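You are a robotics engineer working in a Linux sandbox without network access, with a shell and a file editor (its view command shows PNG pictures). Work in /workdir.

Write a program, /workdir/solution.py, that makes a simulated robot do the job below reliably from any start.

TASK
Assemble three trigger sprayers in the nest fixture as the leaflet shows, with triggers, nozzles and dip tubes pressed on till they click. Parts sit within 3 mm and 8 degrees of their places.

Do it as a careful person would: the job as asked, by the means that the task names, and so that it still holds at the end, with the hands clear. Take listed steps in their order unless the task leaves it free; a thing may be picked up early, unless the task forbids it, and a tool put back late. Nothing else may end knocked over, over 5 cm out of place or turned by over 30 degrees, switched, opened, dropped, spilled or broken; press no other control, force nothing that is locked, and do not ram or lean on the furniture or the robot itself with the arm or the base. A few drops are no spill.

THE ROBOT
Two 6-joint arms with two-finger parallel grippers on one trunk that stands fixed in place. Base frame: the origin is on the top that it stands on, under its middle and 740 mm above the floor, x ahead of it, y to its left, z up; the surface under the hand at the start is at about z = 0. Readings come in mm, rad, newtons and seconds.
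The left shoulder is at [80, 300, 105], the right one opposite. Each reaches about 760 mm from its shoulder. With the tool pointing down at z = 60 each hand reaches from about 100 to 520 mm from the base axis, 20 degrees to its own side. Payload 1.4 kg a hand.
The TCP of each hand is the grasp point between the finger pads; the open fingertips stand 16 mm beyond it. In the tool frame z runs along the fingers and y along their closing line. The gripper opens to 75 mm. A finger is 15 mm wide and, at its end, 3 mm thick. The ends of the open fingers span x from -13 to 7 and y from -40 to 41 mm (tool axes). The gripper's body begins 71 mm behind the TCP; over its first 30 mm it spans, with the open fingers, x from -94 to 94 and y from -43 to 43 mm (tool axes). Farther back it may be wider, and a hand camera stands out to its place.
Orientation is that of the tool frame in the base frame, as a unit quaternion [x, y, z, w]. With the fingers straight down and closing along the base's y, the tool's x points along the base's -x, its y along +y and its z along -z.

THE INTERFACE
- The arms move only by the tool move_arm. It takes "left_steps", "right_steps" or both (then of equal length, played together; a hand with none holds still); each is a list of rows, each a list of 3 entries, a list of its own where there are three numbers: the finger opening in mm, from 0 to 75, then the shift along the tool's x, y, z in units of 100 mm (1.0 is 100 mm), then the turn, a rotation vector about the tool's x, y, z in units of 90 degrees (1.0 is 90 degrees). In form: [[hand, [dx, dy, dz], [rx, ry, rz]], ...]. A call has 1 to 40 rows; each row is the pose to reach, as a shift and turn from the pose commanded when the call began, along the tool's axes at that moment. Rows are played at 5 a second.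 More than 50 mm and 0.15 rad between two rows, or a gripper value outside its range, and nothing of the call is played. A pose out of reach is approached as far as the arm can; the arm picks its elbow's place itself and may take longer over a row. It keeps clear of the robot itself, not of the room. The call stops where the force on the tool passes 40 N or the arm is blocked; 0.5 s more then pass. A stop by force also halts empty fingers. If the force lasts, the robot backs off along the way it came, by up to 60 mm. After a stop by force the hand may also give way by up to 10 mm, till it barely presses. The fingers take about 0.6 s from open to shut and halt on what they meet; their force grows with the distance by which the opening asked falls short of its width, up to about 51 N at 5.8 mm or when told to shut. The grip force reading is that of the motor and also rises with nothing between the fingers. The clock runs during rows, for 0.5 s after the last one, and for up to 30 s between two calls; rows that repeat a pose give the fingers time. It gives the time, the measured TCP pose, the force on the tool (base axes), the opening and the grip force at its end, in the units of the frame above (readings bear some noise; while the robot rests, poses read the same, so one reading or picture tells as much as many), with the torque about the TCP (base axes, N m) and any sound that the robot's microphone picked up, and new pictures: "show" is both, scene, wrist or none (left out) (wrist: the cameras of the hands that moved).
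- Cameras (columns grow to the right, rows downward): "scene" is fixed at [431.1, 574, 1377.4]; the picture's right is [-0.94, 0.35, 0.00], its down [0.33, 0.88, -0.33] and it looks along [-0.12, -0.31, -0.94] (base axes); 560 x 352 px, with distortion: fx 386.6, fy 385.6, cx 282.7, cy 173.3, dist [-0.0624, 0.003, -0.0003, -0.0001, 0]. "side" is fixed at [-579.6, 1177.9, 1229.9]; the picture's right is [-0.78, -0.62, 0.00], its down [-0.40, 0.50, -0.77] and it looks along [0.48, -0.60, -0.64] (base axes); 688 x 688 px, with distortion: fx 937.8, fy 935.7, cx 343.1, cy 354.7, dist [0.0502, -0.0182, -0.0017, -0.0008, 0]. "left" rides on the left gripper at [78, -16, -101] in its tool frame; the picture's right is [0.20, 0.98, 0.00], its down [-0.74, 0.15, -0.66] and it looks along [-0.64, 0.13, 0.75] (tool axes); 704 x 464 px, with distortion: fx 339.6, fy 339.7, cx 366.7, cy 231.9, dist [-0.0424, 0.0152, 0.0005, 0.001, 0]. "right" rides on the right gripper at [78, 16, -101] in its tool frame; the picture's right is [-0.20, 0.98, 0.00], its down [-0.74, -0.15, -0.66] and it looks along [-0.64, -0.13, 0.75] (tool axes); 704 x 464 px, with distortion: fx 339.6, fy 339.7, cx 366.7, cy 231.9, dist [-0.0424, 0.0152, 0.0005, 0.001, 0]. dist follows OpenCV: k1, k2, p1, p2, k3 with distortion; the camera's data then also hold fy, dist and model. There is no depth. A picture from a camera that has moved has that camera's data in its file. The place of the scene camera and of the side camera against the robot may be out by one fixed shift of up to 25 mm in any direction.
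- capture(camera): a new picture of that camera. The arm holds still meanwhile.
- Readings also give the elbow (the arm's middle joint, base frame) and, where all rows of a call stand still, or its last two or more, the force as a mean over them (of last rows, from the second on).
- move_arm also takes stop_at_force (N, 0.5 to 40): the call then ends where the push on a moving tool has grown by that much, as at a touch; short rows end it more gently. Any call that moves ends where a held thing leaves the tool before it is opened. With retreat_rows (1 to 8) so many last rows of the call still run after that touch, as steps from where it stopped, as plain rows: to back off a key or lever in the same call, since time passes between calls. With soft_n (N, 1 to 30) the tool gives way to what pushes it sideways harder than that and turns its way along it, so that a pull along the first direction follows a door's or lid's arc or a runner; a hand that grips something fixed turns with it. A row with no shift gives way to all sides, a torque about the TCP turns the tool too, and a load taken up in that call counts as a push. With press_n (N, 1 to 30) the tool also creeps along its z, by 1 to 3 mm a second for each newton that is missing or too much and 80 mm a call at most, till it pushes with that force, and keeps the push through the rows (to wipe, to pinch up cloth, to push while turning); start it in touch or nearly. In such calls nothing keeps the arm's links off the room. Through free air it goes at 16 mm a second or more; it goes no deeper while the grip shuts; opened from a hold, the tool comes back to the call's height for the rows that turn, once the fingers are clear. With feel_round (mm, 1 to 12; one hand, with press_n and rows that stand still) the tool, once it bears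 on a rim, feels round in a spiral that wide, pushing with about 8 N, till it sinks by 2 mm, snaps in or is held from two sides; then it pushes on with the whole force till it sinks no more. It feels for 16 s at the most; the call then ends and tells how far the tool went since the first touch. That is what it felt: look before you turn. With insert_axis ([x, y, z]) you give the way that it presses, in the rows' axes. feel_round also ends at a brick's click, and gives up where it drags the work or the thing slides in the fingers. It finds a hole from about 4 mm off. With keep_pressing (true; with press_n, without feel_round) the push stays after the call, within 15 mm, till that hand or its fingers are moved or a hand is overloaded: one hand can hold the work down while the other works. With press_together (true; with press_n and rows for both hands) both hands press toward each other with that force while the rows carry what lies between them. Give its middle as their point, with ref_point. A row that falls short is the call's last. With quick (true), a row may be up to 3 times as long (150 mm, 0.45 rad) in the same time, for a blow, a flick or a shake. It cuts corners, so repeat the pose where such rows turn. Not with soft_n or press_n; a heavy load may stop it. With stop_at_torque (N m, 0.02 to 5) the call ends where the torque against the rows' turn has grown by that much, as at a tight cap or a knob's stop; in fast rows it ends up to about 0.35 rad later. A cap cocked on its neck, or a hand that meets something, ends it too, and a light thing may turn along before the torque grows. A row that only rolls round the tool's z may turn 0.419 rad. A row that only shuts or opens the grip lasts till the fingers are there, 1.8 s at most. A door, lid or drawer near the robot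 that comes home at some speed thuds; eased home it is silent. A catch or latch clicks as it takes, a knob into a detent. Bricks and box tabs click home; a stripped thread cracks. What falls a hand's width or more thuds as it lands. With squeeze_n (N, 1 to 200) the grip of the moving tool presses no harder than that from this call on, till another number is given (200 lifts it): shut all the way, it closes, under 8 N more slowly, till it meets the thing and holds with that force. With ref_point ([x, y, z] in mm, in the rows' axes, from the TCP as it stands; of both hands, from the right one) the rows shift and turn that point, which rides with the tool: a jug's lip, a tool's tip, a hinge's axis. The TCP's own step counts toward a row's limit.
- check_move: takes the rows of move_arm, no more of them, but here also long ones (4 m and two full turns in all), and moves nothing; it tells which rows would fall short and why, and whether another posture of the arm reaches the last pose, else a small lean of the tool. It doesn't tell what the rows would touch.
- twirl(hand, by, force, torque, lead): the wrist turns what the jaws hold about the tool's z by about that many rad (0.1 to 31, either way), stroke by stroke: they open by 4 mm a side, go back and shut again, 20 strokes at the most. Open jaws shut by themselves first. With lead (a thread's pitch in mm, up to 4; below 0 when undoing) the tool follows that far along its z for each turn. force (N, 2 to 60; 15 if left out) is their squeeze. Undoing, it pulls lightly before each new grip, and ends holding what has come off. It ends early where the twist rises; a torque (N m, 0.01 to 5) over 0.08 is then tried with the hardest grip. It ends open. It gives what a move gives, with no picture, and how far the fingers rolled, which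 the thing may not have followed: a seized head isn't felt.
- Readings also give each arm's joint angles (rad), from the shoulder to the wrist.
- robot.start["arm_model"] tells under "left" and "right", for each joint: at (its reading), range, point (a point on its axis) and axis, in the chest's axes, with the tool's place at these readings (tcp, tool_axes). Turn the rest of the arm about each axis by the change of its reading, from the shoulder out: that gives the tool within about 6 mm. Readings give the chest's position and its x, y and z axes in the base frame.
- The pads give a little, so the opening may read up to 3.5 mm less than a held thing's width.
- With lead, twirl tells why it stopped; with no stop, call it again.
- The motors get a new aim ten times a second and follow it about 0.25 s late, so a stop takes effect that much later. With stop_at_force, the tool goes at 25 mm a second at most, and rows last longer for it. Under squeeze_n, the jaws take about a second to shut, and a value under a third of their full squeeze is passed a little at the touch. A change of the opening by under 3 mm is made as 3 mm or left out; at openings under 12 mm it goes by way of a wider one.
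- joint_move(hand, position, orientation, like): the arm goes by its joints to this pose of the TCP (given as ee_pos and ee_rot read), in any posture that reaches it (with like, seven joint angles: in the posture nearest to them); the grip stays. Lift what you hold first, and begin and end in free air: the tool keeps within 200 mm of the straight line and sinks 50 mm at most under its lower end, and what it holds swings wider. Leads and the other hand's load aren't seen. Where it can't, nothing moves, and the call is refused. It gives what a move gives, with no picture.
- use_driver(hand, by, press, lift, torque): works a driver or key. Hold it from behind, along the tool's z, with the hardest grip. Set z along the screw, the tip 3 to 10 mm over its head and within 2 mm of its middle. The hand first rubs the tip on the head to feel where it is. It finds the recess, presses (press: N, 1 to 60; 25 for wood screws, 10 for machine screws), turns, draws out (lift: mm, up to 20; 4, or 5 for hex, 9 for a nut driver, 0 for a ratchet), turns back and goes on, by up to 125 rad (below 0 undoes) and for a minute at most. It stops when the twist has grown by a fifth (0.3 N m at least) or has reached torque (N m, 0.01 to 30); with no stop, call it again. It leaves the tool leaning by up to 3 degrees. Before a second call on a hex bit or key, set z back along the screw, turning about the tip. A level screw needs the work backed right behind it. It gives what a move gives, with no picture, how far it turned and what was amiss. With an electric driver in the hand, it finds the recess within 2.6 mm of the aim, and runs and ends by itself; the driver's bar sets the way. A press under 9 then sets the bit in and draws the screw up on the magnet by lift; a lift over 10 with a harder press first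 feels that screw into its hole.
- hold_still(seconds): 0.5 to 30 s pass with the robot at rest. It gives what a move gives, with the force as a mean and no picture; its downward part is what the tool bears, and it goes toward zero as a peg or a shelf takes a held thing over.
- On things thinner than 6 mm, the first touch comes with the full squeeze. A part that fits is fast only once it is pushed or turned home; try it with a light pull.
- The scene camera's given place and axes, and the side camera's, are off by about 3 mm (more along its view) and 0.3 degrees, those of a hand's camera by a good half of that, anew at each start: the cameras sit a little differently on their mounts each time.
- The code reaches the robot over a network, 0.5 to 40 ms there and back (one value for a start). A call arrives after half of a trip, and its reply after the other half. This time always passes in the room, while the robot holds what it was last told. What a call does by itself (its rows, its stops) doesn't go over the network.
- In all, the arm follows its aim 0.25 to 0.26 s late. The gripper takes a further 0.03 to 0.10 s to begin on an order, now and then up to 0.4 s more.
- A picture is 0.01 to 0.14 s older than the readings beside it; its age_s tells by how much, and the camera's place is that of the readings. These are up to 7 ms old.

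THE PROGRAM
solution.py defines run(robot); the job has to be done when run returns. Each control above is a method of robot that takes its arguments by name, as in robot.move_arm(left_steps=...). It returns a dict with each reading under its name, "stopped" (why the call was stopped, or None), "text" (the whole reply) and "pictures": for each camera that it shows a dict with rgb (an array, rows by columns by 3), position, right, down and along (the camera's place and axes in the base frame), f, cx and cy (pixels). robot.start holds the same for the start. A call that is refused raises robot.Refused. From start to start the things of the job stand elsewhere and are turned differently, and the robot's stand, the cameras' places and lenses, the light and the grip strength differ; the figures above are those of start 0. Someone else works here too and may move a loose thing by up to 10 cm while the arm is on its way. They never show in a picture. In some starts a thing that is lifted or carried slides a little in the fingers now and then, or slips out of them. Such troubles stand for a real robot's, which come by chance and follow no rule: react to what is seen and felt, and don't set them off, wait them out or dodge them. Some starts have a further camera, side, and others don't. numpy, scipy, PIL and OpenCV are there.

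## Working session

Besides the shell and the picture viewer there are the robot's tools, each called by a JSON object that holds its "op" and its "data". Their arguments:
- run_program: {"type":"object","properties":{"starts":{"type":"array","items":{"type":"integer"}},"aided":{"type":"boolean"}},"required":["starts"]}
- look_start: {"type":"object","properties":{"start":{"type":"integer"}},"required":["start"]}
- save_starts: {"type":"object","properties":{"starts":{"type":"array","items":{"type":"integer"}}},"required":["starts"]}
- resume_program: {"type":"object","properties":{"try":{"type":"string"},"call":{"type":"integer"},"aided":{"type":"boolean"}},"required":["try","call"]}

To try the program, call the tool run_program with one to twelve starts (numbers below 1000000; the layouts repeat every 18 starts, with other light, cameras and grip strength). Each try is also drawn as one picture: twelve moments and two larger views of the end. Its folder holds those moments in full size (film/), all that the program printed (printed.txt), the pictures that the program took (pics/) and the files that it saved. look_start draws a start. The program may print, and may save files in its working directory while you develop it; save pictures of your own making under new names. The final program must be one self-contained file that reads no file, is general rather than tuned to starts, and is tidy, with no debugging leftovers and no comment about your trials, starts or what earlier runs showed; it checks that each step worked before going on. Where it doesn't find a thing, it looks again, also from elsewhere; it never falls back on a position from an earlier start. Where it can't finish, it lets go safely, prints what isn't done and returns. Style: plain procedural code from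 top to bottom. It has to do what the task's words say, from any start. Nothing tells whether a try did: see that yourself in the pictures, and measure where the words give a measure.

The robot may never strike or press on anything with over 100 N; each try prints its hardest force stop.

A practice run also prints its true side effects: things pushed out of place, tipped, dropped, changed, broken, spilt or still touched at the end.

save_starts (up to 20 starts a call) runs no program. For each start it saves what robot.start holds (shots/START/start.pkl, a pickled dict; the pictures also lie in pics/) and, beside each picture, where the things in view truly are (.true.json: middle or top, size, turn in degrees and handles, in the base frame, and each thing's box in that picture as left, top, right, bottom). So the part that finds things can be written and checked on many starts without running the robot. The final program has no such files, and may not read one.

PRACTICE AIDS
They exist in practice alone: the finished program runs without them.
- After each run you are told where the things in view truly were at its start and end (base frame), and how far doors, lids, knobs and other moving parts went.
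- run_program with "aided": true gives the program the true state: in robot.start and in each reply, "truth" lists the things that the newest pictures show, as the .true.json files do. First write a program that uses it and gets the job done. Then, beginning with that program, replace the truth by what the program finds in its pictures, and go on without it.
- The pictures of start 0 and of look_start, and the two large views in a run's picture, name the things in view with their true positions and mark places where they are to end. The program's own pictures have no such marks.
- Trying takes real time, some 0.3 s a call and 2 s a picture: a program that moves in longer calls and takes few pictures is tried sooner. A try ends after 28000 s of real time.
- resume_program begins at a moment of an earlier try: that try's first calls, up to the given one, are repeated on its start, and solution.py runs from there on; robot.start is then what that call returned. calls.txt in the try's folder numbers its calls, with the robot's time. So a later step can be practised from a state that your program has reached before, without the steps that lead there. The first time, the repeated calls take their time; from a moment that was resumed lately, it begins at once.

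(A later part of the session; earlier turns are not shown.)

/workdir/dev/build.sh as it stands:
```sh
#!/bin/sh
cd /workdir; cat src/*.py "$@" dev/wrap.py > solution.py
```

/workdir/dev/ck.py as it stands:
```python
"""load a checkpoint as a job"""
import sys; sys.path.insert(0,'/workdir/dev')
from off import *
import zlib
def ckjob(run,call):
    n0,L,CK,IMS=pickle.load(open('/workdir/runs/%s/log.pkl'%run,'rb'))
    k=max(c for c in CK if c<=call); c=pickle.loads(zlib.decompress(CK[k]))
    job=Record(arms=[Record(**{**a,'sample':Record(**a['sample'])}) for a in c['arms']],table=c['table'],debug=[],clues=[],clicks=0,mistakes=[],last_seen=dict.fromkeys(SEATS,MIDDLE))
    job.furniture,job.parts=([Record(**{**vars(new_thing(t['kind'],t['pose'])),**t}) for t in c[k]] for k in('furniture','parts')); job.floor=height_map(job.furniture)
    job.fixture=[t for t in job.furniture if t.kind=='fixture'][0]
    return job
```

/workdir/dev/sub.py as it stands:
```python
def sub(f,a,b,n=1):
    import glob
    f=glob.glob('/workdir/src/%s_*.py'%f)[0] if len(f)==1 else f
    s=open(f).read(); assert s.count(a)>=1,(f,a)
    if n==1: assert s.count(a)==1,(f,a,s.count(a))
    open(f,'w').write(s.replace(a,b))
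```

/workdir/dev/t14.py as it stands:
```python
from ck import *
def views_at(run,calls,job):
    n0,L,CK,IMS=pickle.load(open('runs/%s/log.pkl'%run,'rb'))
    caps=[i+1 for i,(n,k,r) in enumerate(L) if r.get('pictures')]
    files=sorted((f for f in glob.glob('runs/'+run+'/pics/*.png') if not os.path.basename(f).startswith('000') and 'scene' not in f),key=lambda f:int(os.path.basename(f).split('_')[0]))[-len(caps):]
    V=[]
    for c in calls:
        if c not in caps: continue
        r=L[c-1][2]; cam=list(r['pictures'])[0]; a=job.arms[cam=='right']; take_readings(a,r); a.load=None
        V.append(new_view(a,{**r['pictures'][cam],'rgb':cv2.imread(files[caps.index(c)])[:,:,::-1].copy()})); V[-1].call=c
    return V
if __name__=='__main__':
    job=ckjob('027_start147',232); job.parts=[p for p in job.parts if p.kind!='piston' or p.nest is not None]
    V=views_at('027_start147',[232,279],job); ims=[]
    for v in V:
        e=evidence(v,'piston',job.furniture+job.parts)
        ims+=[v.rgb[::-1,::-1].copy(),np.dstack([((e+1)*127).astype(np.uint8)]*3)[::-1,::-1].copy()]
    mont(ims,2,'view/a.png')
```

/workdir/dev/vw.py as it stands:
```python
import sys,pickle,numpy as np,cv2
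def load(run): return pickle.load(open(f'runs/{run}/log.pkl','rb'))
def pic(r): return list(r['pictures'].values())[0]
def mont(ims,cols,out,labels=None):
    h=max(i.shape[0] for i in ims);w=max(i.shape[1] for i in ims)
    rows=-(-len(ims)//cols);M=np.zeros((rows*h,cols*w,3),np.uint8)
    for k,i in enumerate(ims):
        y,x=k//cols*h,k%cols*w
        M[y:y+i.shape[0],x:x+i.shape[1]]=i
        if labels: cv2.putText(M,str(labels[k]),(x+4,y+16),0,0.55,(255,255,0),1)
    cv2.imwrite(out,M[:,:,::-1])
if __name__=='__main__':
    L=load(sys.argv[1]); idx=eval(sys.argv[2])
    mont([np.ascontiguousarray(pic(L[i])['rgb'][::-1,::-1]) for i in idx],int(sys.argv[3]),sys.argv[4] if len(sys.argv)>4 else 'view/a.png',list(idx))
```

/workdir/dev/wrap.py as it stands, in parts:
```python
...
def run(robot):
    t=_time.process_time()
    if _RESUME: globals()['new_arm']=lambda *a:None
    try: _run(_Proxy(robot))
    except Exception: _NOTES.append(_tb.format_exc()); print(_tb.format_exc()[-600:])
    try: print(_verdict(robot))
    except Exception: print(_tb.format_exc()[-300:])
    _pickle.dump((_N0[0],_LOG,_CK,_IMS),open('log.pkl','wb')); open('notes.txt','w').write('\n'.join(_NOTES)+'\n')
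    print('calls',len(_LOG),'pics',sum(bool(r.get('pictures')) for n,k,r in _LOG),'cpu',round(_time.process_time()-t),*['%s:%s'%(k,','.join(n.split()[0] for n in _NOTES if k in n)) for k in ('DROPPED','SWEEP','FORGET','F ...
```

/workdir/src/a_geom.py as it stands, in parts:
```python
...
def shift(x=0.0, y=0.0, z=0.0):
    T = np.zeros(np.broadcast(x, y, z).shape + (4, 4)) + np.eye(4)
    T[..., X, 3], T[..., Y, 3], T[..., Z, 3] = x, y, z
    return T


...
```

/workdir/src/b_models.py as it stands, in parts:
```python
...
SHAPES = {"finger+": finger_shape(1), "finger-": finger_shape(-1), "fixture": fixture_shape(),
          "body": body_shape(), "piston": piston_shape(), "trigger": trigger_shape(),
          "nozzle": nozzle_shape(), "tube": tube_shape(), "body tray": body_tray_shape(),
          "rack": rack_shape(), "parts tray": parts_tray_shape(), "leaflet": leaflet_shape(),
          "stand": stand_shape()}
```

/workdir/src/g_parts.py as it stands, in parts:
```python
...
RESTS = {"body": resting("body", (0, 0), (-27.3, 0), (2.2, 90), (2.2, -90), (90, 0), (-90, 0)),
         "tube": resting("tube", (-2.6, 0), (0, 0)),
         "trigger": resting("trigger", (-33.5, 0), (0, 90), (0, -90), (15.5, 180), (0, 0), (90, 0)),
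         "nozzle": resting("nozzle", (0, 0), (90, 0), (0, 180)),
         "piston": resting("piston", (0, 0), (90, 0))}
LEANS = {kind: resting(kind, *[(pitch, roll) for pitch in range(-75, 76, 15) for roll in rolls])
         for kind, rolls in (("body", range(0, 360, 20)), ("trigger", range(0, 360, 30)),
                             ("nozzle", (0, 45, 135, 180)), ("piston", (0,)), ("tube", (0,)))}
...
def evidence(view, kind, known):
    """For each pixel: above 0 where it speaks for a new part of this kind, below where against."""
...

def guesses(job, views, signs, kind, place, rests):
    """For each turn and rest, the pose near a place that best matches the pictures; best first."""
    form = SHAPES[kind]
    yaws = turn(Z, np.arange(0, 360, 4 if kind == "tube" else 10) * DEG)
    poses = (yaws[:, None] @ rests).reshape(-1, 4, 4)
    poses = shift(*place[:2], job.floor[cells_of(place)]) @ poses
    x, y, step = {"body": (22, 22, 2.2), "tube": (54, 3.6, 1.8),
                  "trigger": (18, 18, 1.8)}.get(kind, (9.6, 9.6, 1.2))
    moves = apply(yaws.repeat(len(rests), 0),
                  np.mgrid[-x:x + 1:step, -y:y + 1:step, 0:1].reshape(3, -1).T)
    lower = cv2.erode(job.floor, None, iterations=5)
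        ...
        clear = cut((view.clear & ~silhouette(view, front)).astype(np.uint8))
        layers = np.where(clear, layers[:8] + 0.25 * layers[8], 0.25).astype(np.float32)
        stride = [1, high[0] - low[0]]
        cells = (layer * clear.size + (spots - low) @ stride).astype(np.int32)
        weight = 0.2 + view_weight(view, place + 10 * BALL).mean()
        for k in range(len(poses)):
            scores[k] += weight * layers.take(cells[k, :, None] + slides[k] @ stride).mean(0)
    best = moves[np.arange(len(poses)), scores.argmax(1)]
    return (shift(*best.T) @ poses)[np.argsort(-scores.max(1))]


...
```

{"op": "run_program", "data": {"starts": [173,174,175,176,177,178,179,180,181,182,183,184], "aided": true}}

```text
start 173: the program ran to its end; ended at 1074 s after 668 calls; force stops 0; side effects: none; picture: runs/031_start173/film.png
truly, at the start (base frame, mm): sprayer body middle [303.0, 562.0, 35.0], turned 12.0 degrees; pump piston middle [295.0, 153.0, 10.0], turned 142.0 degrees; sprayer body middle [323.0, 301.0, 35.0], turned 129.0 degrees; pump piston middle [467.0, -67.0, 10.0], turned 84.0 degrees; sprayer body middle [299.0, 102.0, 35.0], turned 88.0 degrees; pump piston middle [159.0, 235.0, 10.0], turned -82.0 degrees; blue trigger middle [98.0, 85.0, 7.0], turned -97.0 degrees; blue nozzle middle [160.0, 31.0, 8.0], turned -129.0 degrees; dip tube middle [285.0, 484.0, 20.0], turned -90.0 degrees; blue trigger middle [336.0, -259.0, 7.0], turned -140.0 degrees; blue nozzle middle [358.0, 97.0, 8.0], turned 156.0 degrees; dip tube middle [285.0, 436.0, 20.0], turned -90.0 degrees; blue trigger middle [204.0, -203.0, 7.0], turned -31.0 degrees; blue nozzle middle [223.0, 99.0, 8.0], turned -172.0 degrees; dip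 tube middle [285.0, 388.0, 20.0], turned -90.0 degrees; leaflet middle [639.0, 146.0, 133.0], turned -97.0 degrees
truly, at the end (base frame, mm): sprayer body middle [422.0, 285.0, 51.0], turned -90.0 degrees; pump piston middle [417.0, 285.0, 61.0], turned 180.0 degrees; sprayer body middle [422.0, 114.0, 51.0], turned -90.0 degrees; pump piston middle [417.0, 199.0, 61.0], turned 120.0 degrees; sprayer body middle [422.0, 200.0, 51.0], turned -90.0 degrees; pump piston middle [417.0, 114.0, 61.0], turned 30.0 degrees; blue trigger middle [420.0, 285.0, 76.0], turned -91.0 degrees; blue nozzle middle [435.0, 285.0, 84.0], turned -91.0 degrees; dip tube middle [344.0, 114.0, 45.0], turned -90.0 degrees; blue trigger middle [420.0, 114.0, 76.0], turned -90.0 degrees; blue nozzle middle [435.0, 114.0, 84.0], turned 178.0 degrees; dip tube middle [344.0, 200.0, 45.0], turned -90.0 degrees; blue trigger middle [420.0, 200.0, 76.0], turned -91.0 degrees; blue nozzle middle [435.0, 200.0, 84.0], turned -91.0 degrees; dip tube middle [344.0, 285.0, 45.0], turned -90.0 degrees
VERDICT OK ['0.54', '0.53', '0.52']
calls 667 pics 146 cpu 89 FORGET:100,606 WEDGED:532 STOP:605

start 174: the program did not end by itself; ended at 88 s after 47 calls; force stops 0; side effects: none; picture: runs/031_start174/film.png
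truly, at the start (base frame, mm): sprayer body middle [348.0, 92.0, 35.0], turned 144.0 degrees; pump piston middle [272.0, -71.0, 10.0], turned -100.0 degrees; sprayer body middle [254.0, 153.0, 35.0], turned -48.0 degrees; pump piston middle [446.0, -218.0, 10.0], turned -151.0 degrees; sprayer body middle [291.0, 443.0, 35.0], turned 178.0 degrees; pump piston middle [527.0, -291.0, 10.0], turned 144.0 degrees; blue trigger middle [223.0, -252.0, 7.0], turned -13.0 degrees; blue nozzle middle [329.0, -68.0, 8.0], turned 137.0 degrees; dip tube middle [285.0, 334.0, 20.0], turned -90.0 degrees; blue trigger middle [172.0, 127.0, 7.0], turned -148.0 degrees; blue nozzle middle [260.0, 80.0, 8.0], turned -143.0 degrees; dip tube middle [285.0, 286.0, 20.0], turned -90.0 degrees; blue trigger middle [308.0, -360.0, 7.0], turned -97.0 degrees; blue nozzle middle [289.0, 33.0, 8.0], turned -100.0 degrees; dip tube middle [285.0, 238.0, 20.0], turned -90.0 degrees; leaflet middle [618.0, 9.0, 133.0], turned -87.0 degrees
truly, at the end (base frame, mm): sprayer body middle [348.0, 92.0, 35.0], turned 144.0 degrees; pump piston middle [272.0, -71.0, 10.0], turned -100.0 degrees; sprayer body middle [254.0, 153.0, 35.0], turned -48.0 degrees; pump piston middle [446.0, -218.0, 10.0], turned -151.0 degrees; sprayer body middle [291.0, 443.0, 35.0], turned 178.0 degrees; pump piston middle [527.0, -291.0, 10.0], turned 144.0 degrees; blue trigger middle [223.0, -252.0, 7.0], turned -13.0 degrees; blue nozzle middle [329.0, -68.0, 8.0], turned 137.0 degrees; dip tube middle [285.0, 334.0, 20.0], turned -90.0 degrees; blue trigger middle [172.0, 127.0, 7.0], turned -148.0 degrees; blue nozzle middle [260.0, 80.0, 8.0], turned -143.0 degrees; dip tube middle [285.0, 286.0, 20.0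], turned -90.0 degrees; blue trigger middle [308.0, -360.0, 7.0], turned -97.0 degrees; blue nozzle middle [289.0, 33.0, 8.0], turned -100.0 degrees; dip tube middle [285.0, 238.0, 20.0], turned -90.0 degrees

start 175: the program ran to its end; ended at 1034 s after 661 calls; force stops 0; side effects: none; picture: runs/031_start175/film.png
truly, at the start (base frame, mm): sprayer body middle [312.0, 564.0, 35.0], turned -164.0 degrees; pump piston middle [343.0, 64.0, 10.0], turned -75.0 degrees; sprayer body middle [213.0, 151.0, 35.0], turned 13.0 degrees; pump piston middle [484.0, -48.0, 10.0], turned 55.0 degrees; sprayer body middle [561.0, 390.0, 35.0], turned 19.0 degrees; pump piston middle [102.0, -41.0, 10.0], turned -107.0 degrees; blue trigger middle [329.0, -322.0, 7.0], turned -1.0 degrees; blue nozzle middle [236.0, 234.0, 8.0], turned -150.0 degrees; dip tube middle [285.0, 434.0, 20.0], turned -90.0 degrees; blue trigger middle [167.0, -68.0, 7.0], turned -52.0 degrees; blue nozzle middle [122.0, 71.0, 8.0], turned 1.0 degrees; dip tube middle [285.0, 386.0, 20.0], turned -90.0 degrees; blue trigger middle [296.0, 98.0, 7.0], turned -14.0 degrees; blue nozzle middle [509.0, -118.0, 8.0], turned 13.0 degrees; dip tube middle [285.0, 338.0, 20.0], turned -90.0 degrees; leaflet middle [631.0, 124.0, 133.0], turned -87.0 degrees
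truly, at the end (base frame, mm): sprayer body middle [422.0, 235.0, 51.0], turned -90.0 degrees; pump piston middle [418.0, 235.0, 61.0], turned -30.0 degrees; sprayer body middle [422.0, 64.0, 51.0], turned -90.0 degrees; pump piston middle [417.0, 150.0, 61.0], turned 77.0 degrees; sprayer body middle [422.0, 150.0, 51.0], turned -90.0 degrees; pump piston middle [417.0, 65.0, 61.0], turned 17.0 degrees; blue trigger middle [420.0, 64.0, 76.0], turned -90.0 degrees; blue nozzle middle [435.0, 150.0, 84.0], turned -90.0 degrees; dip tube middle [344.0, 64.0, 45.0], turned -90.0 degrees; blue trigger middle [420.0, 235.0, 76.0], turned -89.0 degrees; blue nozzle middle [435.0, 235.0, 84.0], turned 90.0 degrees; dip tube middle [344.0, 150.0, 45.0], turned -90.0 degrees; blue trigger middle [420.0, 150.0, 76.0], turned -90.0 degrees; blue nozzle middle [435.0, 64.0, 84.0], turned 1.0 degrees; dip tube middle [344.0, 235.0, 45.0], turned -90.0 degrees
VERDICT OK ['0.54', '0.53', '0.56']
calls 660 pics 142 cpu 74 RETRY:199

start 176: the program ran to its end; ended at 953 s after 602 calls; force stops 0; side effects: none; picture: runs/031_start176/film.png
truly, at the start (base frame, mm): sprayer body middle [285.0, 450.0, 35.0], turned -56.0 degrees; sprayer body middle [471.0, 539.0, 35.0], turned 89.0 degrees; pump piston middle [275.0, -335.0, 10.0], turned 172.0 degrees; sprayer body middle [269.0, 557.0, 35.0], turned 40.0 degrees; pump piston middle [326.0, -52.0, 10.0], turned -120.0 degrees; blue trigger middle [274.0, 180.0, 7.0], turned -128.0 degrees; blue nozzle middle [110.0, -145.0, 8.0], turned -158.0 degrees; dip tube middle [285.0, 384.0, 20.0], turned -90.0 degrees; blue trigger middle [238.0, 90.0, 7.0], turned -179.0 degrees; blue nozzle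 middle [335.0, 114.0, 8.0], turned 126.0 degrees; dip tube middle [285.0, 336.0, 20.0], turned -90.0 degrees; blue trigger middle [318.0, 50.0, 7.0], turned 175.0 degrees; blue nozzle middle [151.0, 96.0, 8.0], turned -119.0 degrees; dip tube middle [285.0, 288.0, 20.0], turned -90.0 degrees; leaflet middle [630.0, 96.0, 133.0], turned -96.0 degrees
truly, at the end (base frame, mm): sprayer body middle [421.0, 185.0, 51.0], turned -89.0 degrees; pump piston middle [417.0, 100.0, 61.0], turned 17.0 degrees; sprayer body middle [422.0, 15.0, 51.0], turned -90.0 degrees; pump piston middle [417.0, 16.0, 61.0], turned -150.0 degrees; sprayer body middle [422.0, 100.0, 51.0], turned -90.0 degrees; pump piston middle [416.0, 185.0, 61.0], turned -73.0 degrees; blue trigger middle [420.0, 100.0, 76.0], turned -90.0 degrees; blue nozzle middle [435.0, 15.0, 84.0], turned -1.0 degrees; dip tube middle [344.0, 15.0, 45.0], turned -90.0 degrees; blue trigger middle [420.0, 15.0, 76.0], turned -90.0 degrees; blue nozzle middle [435.0, 100.0, 84.0], turned 179.0 degrees; dip tube middle [344.0, 100.0, 45.0], turned -90.0 degrees; blue trigger middle [419.0, 185.0, 76.0], turned -89.0 degrees; blue nozzle middle [434.0, 185.0, 84.0], turned -90.0 degrees; dip tube middle [344.0, 184.0, 45.0], turned -89.0 degrees
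VERDICT OK ['0.53', '0.52', '0.54']
calls 601 pics 131 cpu 71 FORGET:127 RETRY:204,529 WEDGED:477 out of reach:485

start 177: the program did not end by itself; ended at 89 s after 47 calls; force stops 0; side effects: none; picture: runs/031_start177/film.png
truly, at the start (base frame, mm): sprayer body middle [461.0, 463.0, 35.0], turned 153.0 degrees; pump piston middle [121.0, 91.0, 10.0], turned -18.0 degrees; sprayer body middle [188.0, 196.0, 35.0], turned -177.0 degrees; pump piston middle [225.0, 22.0, 10.0], turned 72.0 degrees; sprayer body middle [262.0, 476.0, 39.0], turned 72.0 degrees; pump piston middle [196.0, -8.0, 10.0], turned 83.0 degrees; blue trigger middle [428.0, -309.0, 7.0], turned 116.0 degrees; blue nozzle middle [59.0, -74.0, 8.0], turned 129.0 degrees; dip tube middle [185.0, 384.0, 20.0], turned -90.0 degrees; blue trigger middle [332.0, -123.0, 7.0], turned -162.0 degrees; blue nozzle middle [332.0, -58.0, 8.0], turned 35.0 degrees; dip tube middle [185.0, 336.0, 20.0], turned -90.0 degrees; blue trigger middle [242.0, 216.0, 7.0], turned 169.0 degrees; blue nozzle middle [-21.0, -127.0, 8.0], turned 134.0 degrees; dip tube middle [185.0, 288.0, 20.0], turned -90.0 degrees; leaflet middle [498.0, -10.0, 133.0], turned -99.0 degrees
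truly, at the end (base frame, mm): sprayer body middle [461.0, 463.0, 35.0], turned 153.0 degrees; pump piston middle [121.0, 91.0, 10.0], turned -18.0 degrees; sprayer body middle [188.0, 196.0, 35.0], turned -177.0 degrees; pump piston middle [225.0, 22.0, 10.0], turned 72.0 degrees; sprayer body middle [262.0, 476.0, 39.0], turned 72.0 degrees; pump piston middle [196.0, -8.0, 10.0], turned 83.0 degrees; blue trigger middle [428.0, -309.0, 7.0], turned 116.0 degrees; blue nozzle middle [59.0, -74.0, 8.0], turned 129.0 degrees; dip tube middle [185.0, 384.0, 20.0], turned -90.0 degrees; blue trigger middle [332.0, -123.0, 7.0], turned -162.0 degrees; blue nozzle middle [332.0, -58.0, 8.0], turned 35.0 degrees; dip tube middle [185.0, 336.0, 20.0], turned -90.0 degrees; blue trigger middle [242.0, 216.0, 7.0], turned 169.0 degrees; blue nozzle middle [-21.0, -127.0, 8.0], turned 134.0 degrees; dip tube middle [185.0, 288.0, 20.0], turned -90.0 degrees

start 178: the program ran to its end; ended at 1185 s after 752 calls; force stops 0; side effects: none; picture: runs/031_start178/film.png
truly, at the start (base frame, mm): sprayer body middle [593.0, 563.0, 35.0], turned 168.0 degrees; pump piston middle [346.0, 247.0, 10.0], turned 63.0 degrees; sprayer body middle [140.0, 479.0, 35.0], turned 20.0 degrees; pump piston middle [563.0, 22.0, 10.0], turned 118.0 degrees; sprayer body middle [280.0, 184.0, 35.0], turned -21.0 degrees; pump piston middle [157.0, -38.0, 10.0], turned 161.0 degrees; blue trigger middle [299.0, -209.0, 6.0], turned 68.0 degrees; blue nozzle middle [180.0, -2.0, 8.0], turned 31.0 degrees; dip tube middle [285.0, 484.0, 20.0], turned -90.0 degrees; blue trigger middle [384.0, -287.0, 7.0], turned -61.0 degrees; blue nozzle middle [500.0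, -71.0, 8.0], turned 176.0 degrees; dip tube middle [285.0, 436.0, 20.0], turned -90.0 degrees; blue trigger middle [101.0, -159.0, 7.0], turned -2.0 degrees; blue nozzle middle [309.0, 76.0, 8.0], turned -62.0 degrees; dip tube middle [285.0, 388.0, 20.0], turned -90.0 degrees; leaflet middle [608.0, 265.0, 133.0], turned -90.0 degrees
truly, at the end (base frame, mm): sprayer body middle [422.0, 114.0, 51.0], turned -90.0 degrees; pump piston middle [417.0, 284.0, 61.0], turned 87.0 degrees; sprayer body middle [422.0, 284.0, 51.0], turned -90.0 degrees; pump piston middle [418.0, 114.0, 61.0], turned 177.0 degrees; sprayer body middle [422.0, 200.0, 51.0], turned -90.0 degrees; pump piston middle [417.0, 200.0, 61.0], turned -120.0 degrees; blue trigger middle [420.0, 115.0, 76.0], turned -90.0 degrees; blue nozzle middle [435.0, 284.0, 84.0], turned 90.0 degrees; dip tube middle [344.0, 114.0, 45.0], turned -90.0 degrees; blue trigger middle [420.0, 285.0, 76.0], turned -91.0 degrees; blue nozzle middle [435.0, 114.0, 84.0], turned 179.0 degrees; dip tube middle [344.0, 200.0, 45.0], turned -90.0 degrees; blue trigger middle [420.0, 200.0, 76.0], turned -90.0 degrees; blue nozzle middle [435.0, 200.0, 84.0], turned -1.0 degrees; dip tube middle [344.0, 284.0, 45.0], turned -90.0 degrees
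VERDICT OK ['0.53', '0.53', '0.51']
calls 751 pics 155 cpu 117 FORGET:453 RETRY:442 SLID:580 PUT ASIDE:443 REGRIP:427

start 179: the program ran to its end; ended at 1045 s after 681 calls; force stops 0; side effects: none; picture: runs/031_start179/film.png
truly, at the start (base frame, mm): sprayer body middle [311.0, 224.0, 35.0], turned -70.0 degrees; pump piston middle [387.0, -206.0, 18.0], turned 34.0 degrees; sprayer body middle [333.0, 597.0, 32.0], turned 93.0 degrees; pump piston middle [148.0, -207.0, 10.0], turned 174.0 degrees; sprayer body middle [507.0, 477.0, 35.0], turned -9.0 degrees; pump piston middle [240.0, 189.0, 10.0], turned -114.0 degrees; blue trigger middle [184.0, -16.0, 7.0], turned -94.0 degrees; blue nozzle middle [408.0, -26.0, 16.0], turned -151.0 degrees; dip tube middle [285.0, 434.0, 20.0], turned -90.0 degrees; blue trigger middle [148.0, -129.0, 7.0], turned 31.0 degrees; blue nozzle middle [322.0, 9.0, 8.0], turned -74.0 degrees; dip tube middle [285.0, 386.0, 20.0], turned -90.0 degrees; blue trigger middle [196.0, 152.0, 7.0], turned 46.0 degrees; blue nozzle middle [287.0, -217.0, 16.0], turned 13.0 degrees; dip tube middle [285.0, 338.0, 20.0], turned -90.0 degrees; leaflet middle [617.0, 155.0, 133.0], turned -81.0 degrees
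truly, at the end (base frame, mm): sprayer body middle [422.0, 235.0, 51.0], turned -90.0 degrees; pump piston middle [417.0, 65.0, 61.0], turned 13.0 degrees; sprayer body middle [422.0, 65.0, 51.0], turned -90.0 degrees; pump piston middle [417.0, 149.0, 61.0], turned -68.0 degrees; sprayer body middle [422.0, 150.0, 51.0], turned -90.0 degrees; pump piston middle [418.0, 235.0, 61.0], turned -121.0 degrees; blue trigger middle [420.0, 150.0, 76.0], turned -90.0 degrees; blue nozzle middle [435.0, 235.0, 84.0], turned -91.0 degrees; dip tube middle [344.0, 65.0, 45.0], turned -90.0 degrees; blue trigger middle [420.0, 65.0, 76.0], turned -90.0 degrees; blue nozzle middle [435.0, 150.0, 84.0], turned -1.0 degrees; dip tube middle [344.0, 149.0, 45.0], turned -90.0 degrees; blue trigger middle [420.0, 236.0, 76.0], turned -91.0 degrees; blue nozzle middle [435.0, 65.0, 84.0], turned 0.0 degrees; dip tube middle [344.0, 236.0, 45.0], turned -91.0 degrees
VERDICT OK ['0.50', '0.50', '0.50']
calls 680 pics 145 cpu 85 RETRY:173 PUT ASIDE:232 MAKE ROOM:217

start 180: the program did not end by itself; ended at 89 s after 47 calls; force stops 0; side effects: none; picture: runs/031_start180/film.png
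truly, at the start (base frame, mm): sprayer body middle [438.0, 565.0, 35.0], turned 78.0 degrees; pump piston middle [153.0, 13.0, 10.0], turned 55.0 degrees; sprayer body middle [196.0, 475.0, 32.0], turned -29.0 degrees; pump piston middle [197.0, -158.0, 10.0], turned 154.0 degrees; sprayer body middle [521.0, 382.0, 35.0], turned -60.0 degrees; pump piston middle [208.0, -277.0, 10.0], turned 22.0 degrees; blue trigger middle [309.0, -120.0, 15.0], turned -128.0 degrees; blue nozzle middle [313.0, -41.0, 8.0], turned -167.0 degrees; dip tube middle [285.0, 384.0, 20.0], turned -90.0 degrees; blue trigger middle [167.0, -233.0, 7.0], turned 168.0 degrees; blue nozzle middle [271.0, 90.0, 8.0], turned 3.0 degrees; dip tube middle [285.0, 336.0, 20.0], turned -90.0 degrees; blue trigger middle [144.0, -36.0, 7.0], turned -158.0 degrees; blue nozzle middle [335.0, 102.0, 8.0], turned 151.0 degrees; dip tube middle [285.0, 288.0, 20.0], turned -90.0 degrees; leaflet middle [611.0, 116.0, 133.0], turned -94.0 degrees
truly, at the end (base frame, mm): sprayer body middle [438.0, 565.0, 35.0], turned 78.0 degrees; pump piston middle [153.0, 13.0, 10.0], turned 55.0 degrees; sprayer body middle [196.0, 475.0, 32.0], turned -29.0 degrees; pump piston middle [197.0, -158.0, 10.0], turned 154.0 degrees; sprayer body middle [521.0, 382.0, 35.0], turned -60.0 degrees; pump piston middle [208.0, -277.0, 10.0], turned 22.0 degrees; blue trigger middle [309.0, -120.0, 15.0], turned -128.0 degrees; blue nozzle middle [313.0, -41.0, 8.0], turned -167.0 degrees; dip tube middle [285.0, 384.0, 20.0], turned -90.0 degrees; blue trigger middle [167.0, -233.0, 7.0], turned 168.0 degrees; dip tube middle [285.0, 336.0, 20.0], turned -90.0 degrees; blue trigger middle [144.0, -36.0, 7.0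], turned -158.0 degrees; dip tube middle [285.0, 288.0, 20.0], turned -90.0 degrees

start 181: the program did not end by itself; ended at 88 s after 47 calls; force stops 0; side effects: none; picture: runs/031_start181/film.png
truly, at the start (base frame, mm): sprayer body middle [273.0, 480.0, 35.0], turned -16.0 degrees; pump piston middle [235.0, -32.0, 10.0], turned -114.0 degrees; sprayer body middle [505.0, 516.0, 35.0], turned 115.0 degrees; pump piston middle [419.0, -214.0, 10.0], turned 39.0 degrees; sprayer body middle [155.0, 186.0, 35.0], turned -59.0 degrees; pump piston middle [257.0, -120.0, 18.0], turned 148.0 degrees; blue trigger middle [168.0, -134.0, 7.0], turned 100.0 degrees; blue nozzle middle [284.0, 188.0, 8.0], turned 105.0 degrees; dip tube middle [235.0, 384.0, 20.0], turned -90.0 degrees; blue trigger middle [252.0, 21.0, 7.0], turned 135.0 degrees; dip tube middle [235.0, 336.0, 20.0], turned -90.0 degrees; blue trigger middle [469.0, -235.0, 7.0], turned 152.0 degrees; blue nozzle middle [143.0, 39.0, 8.0], turned -115.0 degrees; dip tube middle [235.0, 288.0, 20.0], turned -90.0 degrees; leaflet middle [564.0, 56.0, 133.0], turned -99.0 degrees
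truly, at the end (base frame, mm): sprayer body middle [273.0, 480.0, 35.0], turned -16.0 degrees; pump piston middle [235.0, -32.0, 10.0], turned -114.0 degrees; sprayer body middle [505.0, 516.0, 35.0], turned 115.0 degrees; pump piston middle [419.0, -214.0, 10.0], turned 39.0 degrees; sprayer body middle [155.0, 186.0, 35.0], turned -59.0 degrees; pump piston middle [257.0, -120.0, 18.0], turned 148.0 degrees; blue trigger middle [168.0, -134.0, 7.0], turned 100.0 degrees; blue nozzle middle [284.0, 188.0, 8.0], turned 105.0 degrees; dip tube middle [235.0, 384.0, 20.0], turned -90.0 degrees; blue trigger middle [252.0, 21.0, 7.0], turned 135.0 degrees; dip tube middle [235.0, 336.0, 20.0], turned -90.0 degrees; blue trigger middle [469.0, -235.0, 7.0], turned 152.0 degrees; blue nozzle middle [143.0, 39.0, 8.0], turned -115.0 degrees; dip tube middle [235.0, 288.0, 20.0], turned -90.0 degrees

start 182: the program ran to its end; ended at 1030 s after 675 calls; force stops 0; side effects: none; picture: runs/031_start182/film.png
truly, at the start (base frame, mm): sprayer body middle [166.0, 508.0, 35.0], turned -42.0 degrees; pump piston middle [465.0, -107.0, 10.0], turned 174.0 degrees; sprayer body middle [230.0, 282.0, 35.0], turned 20.0 degrees; pump piston middle [181.0, 151.0, 10.0], turned 118.0 degrees; sprayer body middle [306.0, 611.0, 35.0], turned 151.0 degrees; pump piston middle [495.0, 35.0, 10.0], turned -114.0 degrees; blue trigger middle [534.0, -183.0, 7.0], turned 23.0 degrees; blue nozzle middle [254.0, -221.0, 8.0], turned -73.0 degrees; dip tube middle [285.0, 484.0, 20.0], turned -90.0 degrees; blue trigger middle [496.0, 113.0, 7.0], turned 23.0 degrees; blue nozzle middle [315.0, -113.0, 16.0], turned -35.0 degrees; dip tube middle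 [285.0, 436.0, 20.0], turned -90.0 degrees; blue trigger middle [93.0, -134.0, 7.0], turned -107.0 degrees; blue nozzle middle [281.0, -158.0, 16.0], turned 136.0 degrees; dip tube middle [285.0, 388.0, 20.0], turned -90.0 degrees; leaflet middle [645.0, 150.0, 133.0], turned -94.0 degrees
truly, at the end (base frame, mm): sprayer body middle [422.0, 285.0, 51.0], turned -90.0 degrees; pump piston middle [417.0, 200.0, 61.0], turned -172.0 degrees; sprayer body middle [422.0, 200.0, 51.0], turned -90.0 degrees; pump piston middle [417.0, 115.0, 61.0], turned 123.0 degrees; sprayer body middle [422.0, 115.0, 51.0], turned -90.0 degrees; pump piston middle [417.0, 284.0, 61.0], turned -105.0 degrees; blue trigger middle [420.0, 115.0, 76.0], turned -90.0 degrees; blue nozzle middle [435.0, 115.0, 84.0], turned -90.0 degrees; dip tube middle [344.0, 115.0, 45.0], turned -90.0 degrees; blue trigger middle [420.0, 285.0, 76.0], turned -90.0 degrees; blue nozzle middle [435.0, 285.0, 84.0], turned 0.0 degrees; dip tube middle [344.0, 200.0, 45.0], turned -90.0 degrees; blue trigger middle [420.0, 200.0, 76.0], turned -90.0 degrees; blue nozzle middle [435.0, 200.0, 84.0], turned 179.0 degrees; dip tube middle [344.0, 284.0, 45.0], turned -90.0 degrees
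VERDICT OK ['0.51', '0.50', '0.51']
calls 674 pics 146 cpu 79 FAILED:353 SLID:166 PUT ASIDE:166,366 MAKE ROOM:347,354

start 183: the program ran to its end; ended at 876 s after 559 calls; force stops 0; side effects: none; picture: runs/031_start183/film.png
truly, at the start (base frame, mm): sprayer body middle [124.0, 488.0, 35.0], turned -101.0 degrees; pump piston middle [298.0, -135.0, 18.0], turned 49.0 degrees; sprayer body middle [186.0, 158.0, 32.0], turned -72.0 degrees; pump piston middle [122.0, -103.0, 10.0], turned -11.0 degrees; sprayer body middle [294.0, 78.0, 35.0], turned 132.0 degrees; pump piston middle [270.0, 203.0, 10.0], turned -162.0 degrees; blue trigger middle [349.0, -198.0, 15.0], turned 154.0 degrees; blue nozzle middle [64.0, 56.0, 8.0], turned -105.0 degrees; dip tube middle [235.0, 434.0, 20.0], turned -90.0 degrees; blue trigger middle [141.0, -8.0, 7.0], turned 102.0 degrees; blue nozzle middle [259.0, -139.0, 16.0], turned 90.0 degrees; dip tube middle [235.0, 386.0, 20.0], turned -90.0 degrees; blue trigger middle [312.0, -71.0, 15.0], turned -178.0 degrees; blue nozzle middle [217.0, 37.0, 8.0], turned -54.0 degrees; dip tube middle [235.0, 338.0, 20.0], turned -90.0 degrees; leaflet middle [568.0, 174.0, 133.0], turned -81.0 degrees
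truly, at the end (base frame, mm): sprayer body middle [372.0, 235.0, 51.0], turned -90.0 degrees; pump piston middle [368.0, 65.0, 61.0], turned 15.0 degrees; sprayer body middle [372.0, 65.0, 51.0], turned -90.0 degrees; pump piston middle [368.0, 235.0, 61.0], turned 89.0 degrees; sprayer body middle [372.0, 150.0, 51.0], turned -90.0 degrees; pump piston middle [368.0, 150.0, 61.0], turned -168.0 degrees; blue trigger middle [370.0, 150.0, 76.0], turned -90.0 degrees; blue nozzle middle [385.0, 150.0, 84.0], turned 179.0 degrees; dip tube middle [294.0, 65.0, 45.0], turned -90.0 degrees; blue trigger middle [370.0, 65.0, 76.0], turned -91.0 degrees; blue nozzle middle [385.0, 65.0, 84.0], turned 179.0 degrees; dip tube middle [294.0, 150.0, 45.0], turned -90.0 degrees; blue trigger middle [370.0, 235.0, 76.0], turned -91.0 degrees; blue nozzle middle [385.0, 235.0, 84.0], turned -1.0 degrees; dip tube middle [294.0, 235.0, 45.0], turned -90.0 degrees
VERDICT OK ['0.50', '0.50', '0.53']
calls 558 pics 122 cpu 59 WEDGED:496

start 184: the program ran to its end; ended at 1170 s after 696 calls; force stops 0; side effects: none; picture: runs/031_start184/film.png
truly, at the start (base frame, mm): sprayer body middle [193.0, 194.0, 35.0], turned 82.0 degrees; pump piston middle [403.0, -111.0, 10.0], turned -17.0 degrees; sprayer body middle [580.0, 448.0, 35.0], turned -163.0 degrees; pump piston middle [294.0, 147.0, 10.0], turned 35.0 degrees; sprayer body middle [269.0, 568.0, 35.0], turned -120.0 degrees; pump piston middle [150.0, 16.0, 10.0], turned 165.0 degrees; blue trigger middle [233.0, -252.0, 8.0], turned 154.0 degrees; blue nozzle middle [240.0, 115.0, 8.0], turned -79.0 degrees; dip tube middle [235.0, 434.0, 20.0], turned -90.0 degrees; blue trigger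 middle [102.0, 40.0, 7.0], turned 89.0 degrees; blue nozzle middle [107.0, -72.0, 8.0], turned 61.0 degrees; dip tube middle [235.0, 386.0, 20.0], turned -90.0 degrees; blue trigger middle [280.0, -138.0, 19.0], turned 139.0 degrees; blue nozzle middle [438.0, -28.0, 8.0], turned 18.0 degrees; dip tube middle [235.0, 338.0, 20.0], turned -90.0 degrees; leaflet middle [586.0, 47.0, 133.0], turned -92.0 degrees
truly, at the end (base frame, mm): sprayer body middle [372.0, 65.0, 51.0], turned -90.0 degrees; pump piston middle [367.0, 150.0, 61.0], turned 30.0 degrees; sprayer body middle [371.0, 150.0, 51.0], turned -90.0 degrees; pump piston middle [367.0, 235.0, 61.0], turned 68.0 degrees; sprayer body middle [371.0, 234.0, 51.0], turned -90.0 degrees; pump piston middle [367.0, 66.0, 61.0], turned -120.0 degrees; blue trigger middle [370.0, 66.0, 76.0], turned -91.0 degrees; blue nozzle middle [384.0, 234.0, 84.0], turned 0.0 degrees; dip tube middle [294.0, 66.0, 45.0], turned -90.0 degrees; blue trigger middle [369.0, 150.0, 76.0], turned -89.0 degrees; blue nozzle middle [385.0, 65.0, 84.0], turned 179.0 degrees; dip tube middle [293.0, 150.0, 45.0], turned -90.0 degrees; blue trigger middle [370.0, 235.0, 76.0], turned -91.0 degrees; blue nozzle middle [384.0, 150.0, 84.0], turned -1.0 degrees; dip tube middle [294.0, 234.0, 45.0], turned -90.0 degrees
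VERDICT OK ['0.52', '0.53', '0.53']
calls 695 pics 154 cpu 108 FORGET:99,447,499 FAILED:493 RETRY:624 FLIPPED:483,483,499,499 STOP:446
```

```bash
cd /workdir; for s in 174 177 180 181; do ls runs/031_start$s | tr '\n' ' '; echo; cat runs/031_start$s/printed.txt | tail -5; tail -2 runs/031_start$s/calls.txt; done; cat > dev/t24.py <<'E'
from t14 import *
import off, resource, tracemalloc, time
job=ckjob('030_start171',105); W=views_at('030_start171',[64,66,68],job)
print('rss MB',resource.getrusage(0).ru_maxrss//1024, 'view MB',sum(x.nbytes for x in [W[0].rgb,W[0].gx,W[0].gy,W[0].clear,*W[0].colours.values()])/1e6)
for kind in RESTS:
    signs={id(v.rgb):evidence(v,kind,job.furniture+job.parts) for v in W}
    for name,r in (('rests',RESTS),('leans',LEANS)):
        tracemalloc.start(); t=time.time(); guesses(job,W,signs,kind,np.array([354,395,22.]),r[kind]); print(kind,name,len(r[kind]),len(SHAPES[kind].points),'peak MB',tracemalloc.get_traced_memory()[1]//2**20,round(time.time()-t,1),'s'); tracemalloc.stop()
E
OMP_NUM_THREADS=1 python3 dev/t24.py
```

```text
calls.txt film film.png pics printed.txt solution.py 
46 87.2 s move_arm
47 87.9 s move_arm
calls.txt film film.png pics printed.txt solution.py 
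46 88.5 s move_arm
47 89.2 s move_arm
calls.txt film film.png pics printed.txt solution.py 
46 88.5 s move_arm
47 89.2 s move_arm
calls.txt film film.png pics printed.txt solution.py 
46 87.6 s move_arm
47 88.3 s move_arm
rss MB 161 view MB 6.53312
body rests 6 1529 peak MB 48 0.3 s
body leans 198 1529 peak MB 1287 7.5 s
tube rests 2 1224 peak MB 64 0.2 s
tube leans 11 1224 peak MB 136 0.8 s
trigger rests 6 370 peak MB 38 0.2 s
trigger leans 132 370 peak MB 768 4.3 s
nozzle rests 3 320 peak MB 8 0.1 s
nozzle leans 44 320 peak MB 96 0.7 s
piston rests 2 612 peak MB 7 0.0 s
piston leans 11 612 peak MB 27 0.2 s
```

```bash
cd /workdir; cat > dev/p.py <<'E'
from sub import *
sub('g','''def guesses(job, views, signs, kind, place, rests):
    """For each turn and rest, the pose near a place that best matches the pictures; best first."""
''','''def matches(job, views, signs, kind, place, rests):
    """For each turn and rest, the pose near a place that best matches the pictures, and how well."""
'''.replace('that best matches the pictures, and how well','that suits the pictures best, and how well'))
sub('g','''    return (shift(*best.T) @ poses)[np.argsort(-scores.max(1))]
''','''    return shift(*best.T) @ poses, scores.max(1)


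def guesses(job, views, signs, kind, place, rests):
    """The matches for all the rests, best first. Taking a few at a time saves memory."""
    poses, scores = zip(*[matches(job, views, signs, kind, place, rests[k:k + 6])
                          for k in range(0, len(rests), 6)])
    return np.vstack(poses)[np.argsort(-np.hstack(scores))]
''')
sub('/workdir/dev/wrap.py',"'cpu',round(_time.process_time()-t),","'cpu',round(_time.process_time()-t),'MB',__import__('resource').getrusage(0).ru_maxrss//1024,")
E
cd dev && python3 p.py && cd .. && OMP_NUM_THREADS=1 python3 dev/t24.py && OMP_NUM_THREADS=1 python3 dev/t22.py | sed -n 9,10p; python3 dev/final.py && dev/build.sh
```

```text
rss MB 161 view MB 6.53312
body rests 6 1529 peak MB 48 0.3 s
body leans 198 1529 peak MB 51 8.7 s
tube rests 2 1224 peak MB 64 0.3 s
tube leans 11 1224 peak MB 103 1.0 s
trigger rests 6 370 peak MB 38 0.2 s
trigger leans 132 370 peak MB 38 4.4 s
nozzle rests 3 320 peak MB 8 0.1 s
nozzle leans 44 320 peak MB 15 0.8 s
piston rests 2 612 peak MB 7 0.1 s
piston leans 11 612 peak MB 16 0.2 s
   [345. 395.  26.] [0.3  0.86 0.41] False 0.6 [0.68 0.   0.   0.07] True -0.3 3.1
   [352. 390.  22.] [ 0.3  -0.83 -0.46] False -0.31 [0.31 0.   0.22 0.39] True 0.5 5.3
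2400 lines; too long: []
unused [] twice set()
shadows rough_calibration {'matches'}
```

{"op": "run_program", "data": {"starts": [174,177,180,181], "aided": true}}

```text
start 174: the program ran to its end; ended at 1027 s after 662 calls; force stops 0; side effects: none; picture: runs/032_start174/film.png
truly, at the start (base frame, mm): sprayer body middle [348.0, 92.0, 35.0], turned 144.0 degrees; pump piston middle [272.0, -71.0, 10.0], turned -100.0 degrees; sprayer body middle [254.0, 153.0, 35.0], turned -48.0 degrees; pump piston middle [446.0, -218.0, 10.0], turned -151.0 degrees; sprayer body middle [291.0, 443.0, 35.0], turned 178.0 degrees; pump piston middle [527.0, -291.0, 10.0], turned 144.0 degrees; blue trigger middle [223.0, -252.0, 7.0], turned -13.0 degrees; blue nozzle middle [329.0, -68.0, 8.0], turned 137.0 degrees; dip tube middle [285.0, 334.0, 20.0], turned -90.0 degrees; blue trigger middle [172.0, 127.0, 7.0], turned -148.0 degrees; blue nozzle middle [260.0, 80.0, 8.0], turned -143.0 degrees; dip tube middle [285.0, 286.0, 20.0], turned -90.0 degrees; blue trigger middle [308.0, -360.0, 7.0], turned -97.0 degrees; blue nozzle middle [289.0, 33.0, 8.0], turned -100.0 degrees; dip tube middle [285.0, 238.0, 20.0], turned -90.0 degrees; leaflet middle [618.0, 9.0, 133.0], turned -87.0 degrees
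truly, at the end (base frame, mm): sprayer body middle [421.0, 50.0, 51.0], turned -90.0 degrees; pump piston middle [417.0, 136.0, 61.0], turned -30.0 degrees; sprayer body middle [422.0, 135.0, 51.0], turned -91.0 degrees; pump piston middle [417.0, 51.0, 61.0], turned 178.0 degrees; sprayer body middle [422.0, -34.0, 51.0], turned -90.0 degrees; pump piston middle [417.0, -34.0, 61.0], turned 146.0 degrees; blue trigger middle [420.0, 50.0, 76.0], turned -90.0 degrees; blue nozzle middle [435.0, 50.0, 84.0], turned -180.0 degrees; dip tube middle [344.0, 50.0, 45.0], turned -90.0 degrees; blue trigger middle [420.0, 135.0, 76.0], turned -91.0 degrees; blue nozzle middle [435.0, 135.0, 84.0], turned -91.0 degrees; dip tube middle [344.0, 137.0, 45.0], turned -91.0 degrees; blue trigger middle [420.0, -35.0, 76.0], turned -90.0 degrees; blue nozzle middle [435.0, -34.0, 84.0], turned 180.0 degrees; dip tube middle [344.0, -34.0, 45.0], turned -90.0 degrees
VERDICT OK ['0.51', '0.51', '0.54']
calls 661 pics 142 cpu 74 MB 349 FORGET:127 RETRY:204,524,586 WEDGED:523,585

start 177: the program ran to its end; ended at 1114 s after 644 calls; force stops 0; side effects: none; picture: runs/032_start177/film.png
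truly, at the start (base frame, mm): sprayer body middle [461.0, 463.0, 35.0], turned 153.0 degrees; pump piston middle [121.0, 91.0, 10.0], turned -18.0 degrees; sprayer body middle [188.0, 196.0, 35.0], turned -177.0 degrees; pump piston middle [225.0, 22.0, 10.0], turned 72.0 degrees; sprayer body middle [262.0, 476.0, 39.0], turned 72.0 degrees; pump piston middle [196.0, -8.0, 10.0], turned 83.0 degrees; blue trigger middle [428.0, -309.0, 7.0], turned 116.0 degrees; blue nozzle middle [59.0, -74.0, 8.0], turned 129.0 degrees; dip tube middle [185.0, 384.0, 20.0], turned -90.0 degrees; blue trigger middle [332.0, -123.0, 7.0], turned -162.0 degrees; blue nozzle middle [332.0, -58.0, 8.0], turned 35.0 degrees; dip tube middle [185.0, 336.0, 20.0], turned -90.0 degrees; blue trigger middle [242.0, 216.0, 7.0], turned 169.0 degrees; blue nozzle middle [-21.0, -127.0, 8.0], turned 134.0 degrees; dip tube middle [185.0, 288.0, 20.0], turned -90.0 degrees; leaflet middle [498.0, -10.0, 133.0], turned -99.0 degrees
truly, at the end (base frame, mm): sprayer body middle [322.0, 15.0, 51.0], turned -90.0 degrees; pump piston middle [317.0, 15.0, 61.0], turned -99.0 degrees; sprayer body middle [322.0, 185.0, 51.0], turned -90.0 degrees; pump piston middle [317.0, 100.0, 61.0], turned 128.0 degrees; sprayer body middle [322.0, 100.0, 51.0], turned -90.0 degrees; pump piston middle [317.0, 184.0, 61.0], turned 149.0 degrees; blue trigger middle [320.0, 100.0, 76.0], turned -90.0 degrees; blue nozzle middle [335.0, 100.0, 84.0], turned 89.0 degrees; dip tube middle [244.0, 185.0, 45.0], turned -91.0 degrees; blue trigger middle [320.0, 15.0, 76.0], turned -91.0 degrees; blue nozzle middle [335.0, 185.0, 84.0], turned 89.0 degrees; dip tube middle [244.0, 15.0, 45.0], turned -90.0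 degrees; blue trigger middle [320.0, 185.0, 76.0], turned -91.0 degrees; blue nozzle middle [335.0, 15.0, 84.0], turned 180.0 degrees; dip tube middle [244.0, 100.0, 45.0], turned -90.0 degrees
VERDICT OK ['0.50', '0.52', '0.51']
calls 643 pics 140 cpu 169 MB 363 FORGET:137 WEDGED:579

start 180: the program ran to its end; ended at 1080 s after 681 calls; force stops 0; side effects: none; picture: runs/032_start180/film.png
truly, at the start (base frame, mm): sprayer body middle [438.0, 565.0, 35.0], turned 78.0 degrees; pump piston middle [153.0, 13.0, 10.0], turned 55.0 degrees; sprayer body middle [196.0, 475.0, 32.0], turned -29.0 degrees; pump piston middle [197.0, -158.0, 10.0], turned 154.0 degrees; sprayer body middle [521.0, 382.0, 35.0], turned -60.0 degrees; pump piston middle [208.0, -277.0, 10.0], turned 22.0 degrees; blue trigger middle [309.0, -120.0, 15.0], turned -128.0 degrees; blue nozzle middle [313.0, -41.0, 8.0], turned -167.0 degrees; dip tube middle [285.0, 384.0, 20.0], turned -90.0 degrees; blue trigger middle [167.0, -233.0, 7.0], turned 168.0 degrees; blue nozzle middle [271.0, 90.0, 8.0], turned 3.0 degrees; dip tube middle [285.0, 336.0, 20.0], turned -90.0 degrees; blue trigger middle [144.0, -36.0, 7.0], turned -158.0 degrees; blue nozzle middle [335.0, 102.0, 8.0], turned 151.0 degrees; dip tube middle [285.0, 288.0, 20.0], turned -90.0 degrees; leaflet middle [611.0, 116.0, 133.0], turned -94.0 degrees
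truly, at the end (base frame, mm): sprayer body middle [422.0, 15.0, 51.0], turned -90.0 degrees; pump piston middle [417.0, 185.0, 61.0], turned 113.0 degrees; sprayer body middle [422.0, 100.0, 51.0], turned -90.0 degrees; pump piston middle [417.0, 15.0, 61.0], turned 66.0 degrees; sprayer body middle [422.0, 185.0, 51.0], turned -90.0 degrees; pump piston middle [417.0, 100.0, 61.0], turned -23.0 degrees; blue trigger middle [420.0, 100.0, 76.0], turned -90.0 degrees; blue nozzle middle [435.0, 15.0, 84.0], turned -89.0 degrees; dip tube middle [344.0, 15.0, 45.0], turned -90.0 degrees; blue trigger middle [420.0, 15.0, 76.0], turned -90.0 degrees; blue nozzle middle [435.0, 185.0, 84.0], turned -1.0 degrees; dip tube middle [344.0, 100.0, 45.0], turned -90.0 degrees; blue trigger middle [420.0, 185.0, 76.0], turned -90.0 degrees; blue nozzle middle [435.0, 100.0, 84.0], turned 179.0 degrees; dip tube middle [344.0, 185.0, 45.0], turned -90.0 degrees
VERDICT OK ['0.52', '0.51', '0.52']
calls 680 pics 150 cpu 100 MB 330 FORGET:118,154,405 SLID:90 STOP:117,153,404

start 181: the program ran to its end; ended at 1139 s after 681 calls; force stops 0; side effects: none; picture: runs/032_start181/film.png
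truly, at the start (base frame, mm): sprayer body middle [273.0, 480.0, 35.0], turned -16.0 degrees; pump piston middle [235.0, -32.0, 10.0], turned -114.0 degrees; sprayer body middle [505.0, 516.0, 35.0], turned 115.0 degrees; pump piston middle [419.0, -214.0, 10.0], turned 39.0 degrees; sprayer body middle [155.0, 186.0, 35.0], turned -59.0 degrees; pump piston middle [257.0, -120.0, 18.0], turned 148.0 degrees; blue trigger middle [168.0, -134.0, 7.0], turned 100.0 degrees; blue nozzle middle [284.0, 188.0, 8.0], turned 105.0 degrees; dip tube middle [235.0, 384.0, 20.0], turned -90.0 degrees; blue trigger middle [252.0, 21.0, 7.0], turned 135.0 degrees; dip tube middle [235.0, 336.0, 20.0], turned -90.0 degrees; blue trigger middle [469.0, -235.0, 7.0], turned 152.0 degrees; blue nozzle middle [143.0, 39.0, 8.0], turned -115.0 degrees; dip tube middle [235.0, 288.0, 20.0], turned -90.0 degrees; leaflet middle [564.0, 56.0, 133.0], turned -99.0 degrees
truly, at the end (base frame, mm): sprayer body middle [372.0, 185.0, 51.0], turned -90.0 degrees; pump piston middle [367.0, 185.0, 61.0], turned -51.0 degrees; sprayer body middle [372.0, 15.0, 51.0], turned -90.0 degrees; pump piston middle [368.0, 15.0, 61.0], turned 26.0 degrees; sprayer body middle [372.0, 99.0, 51.0], turned -90.0 degrees; pump piston middle [367.0, 99.0, 61.0], turned -131.0 degrees; blue trigger middle [370.0, 185.0, 76.0], turned -90.0 degrees; blue nozzle middle [385.0, 99.0, 84.0], turned 89.0 degrees; dip tube middle [294.0, 15.0, 45.0], turned -90.0 degrees; blue trigger middle [370.0, 99.0, 76.0], turned -90.0 degrees; blue nozzle middle [385.0, 15.0, 84.0], turned -180.0 degrees; dip tube middle [294.0, 99.0, 45.0], turned -90.0 degrees; blue trigger middle [370.0, 15.0, 76.0], turned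 -90.0 degrees; blue nozzle middle [385.0, 185.0, 84.0], turned 0.0 degrees; dip tube middle [294.0, 185.0, 45.0], turned -90.0 degrees
VERDICT OK ['0.54', '0.50', '0.56']
calls 680 pics 148 cpu 127 MB 357 FORGET:303 RETRY:182 STOP:302
```

```bash
cd /workdir; cat > dev/p.py <<'E'
from sub import *
sub('g','def matches(job,','def best_matches(job,')
sub('g','zip(*[matches(job,','zip(*[best_matches(job,')
E
cd dev && python3 p.py && cd .. && python3 dev/final.py && grep -n -i -E 'truth|open\(|pickle|print\(|trial run|start [0-9]|runs/' solution.py; ls runs | sed 's/.*start//' | sort -n | uniq | tail -3; md5sum solution.py; cp solution.py dev/final_v1.py.txt
```

```text
2400 lines; too long: []
unused [] twice set()
2399:            print(f"Not done: the sprayer in nest {nest + 1} lacks its {', '.join(lacking)}.")
182
183
184
5d26ec60fabfe60f62dc11e4eb0d8449  solution.py
```

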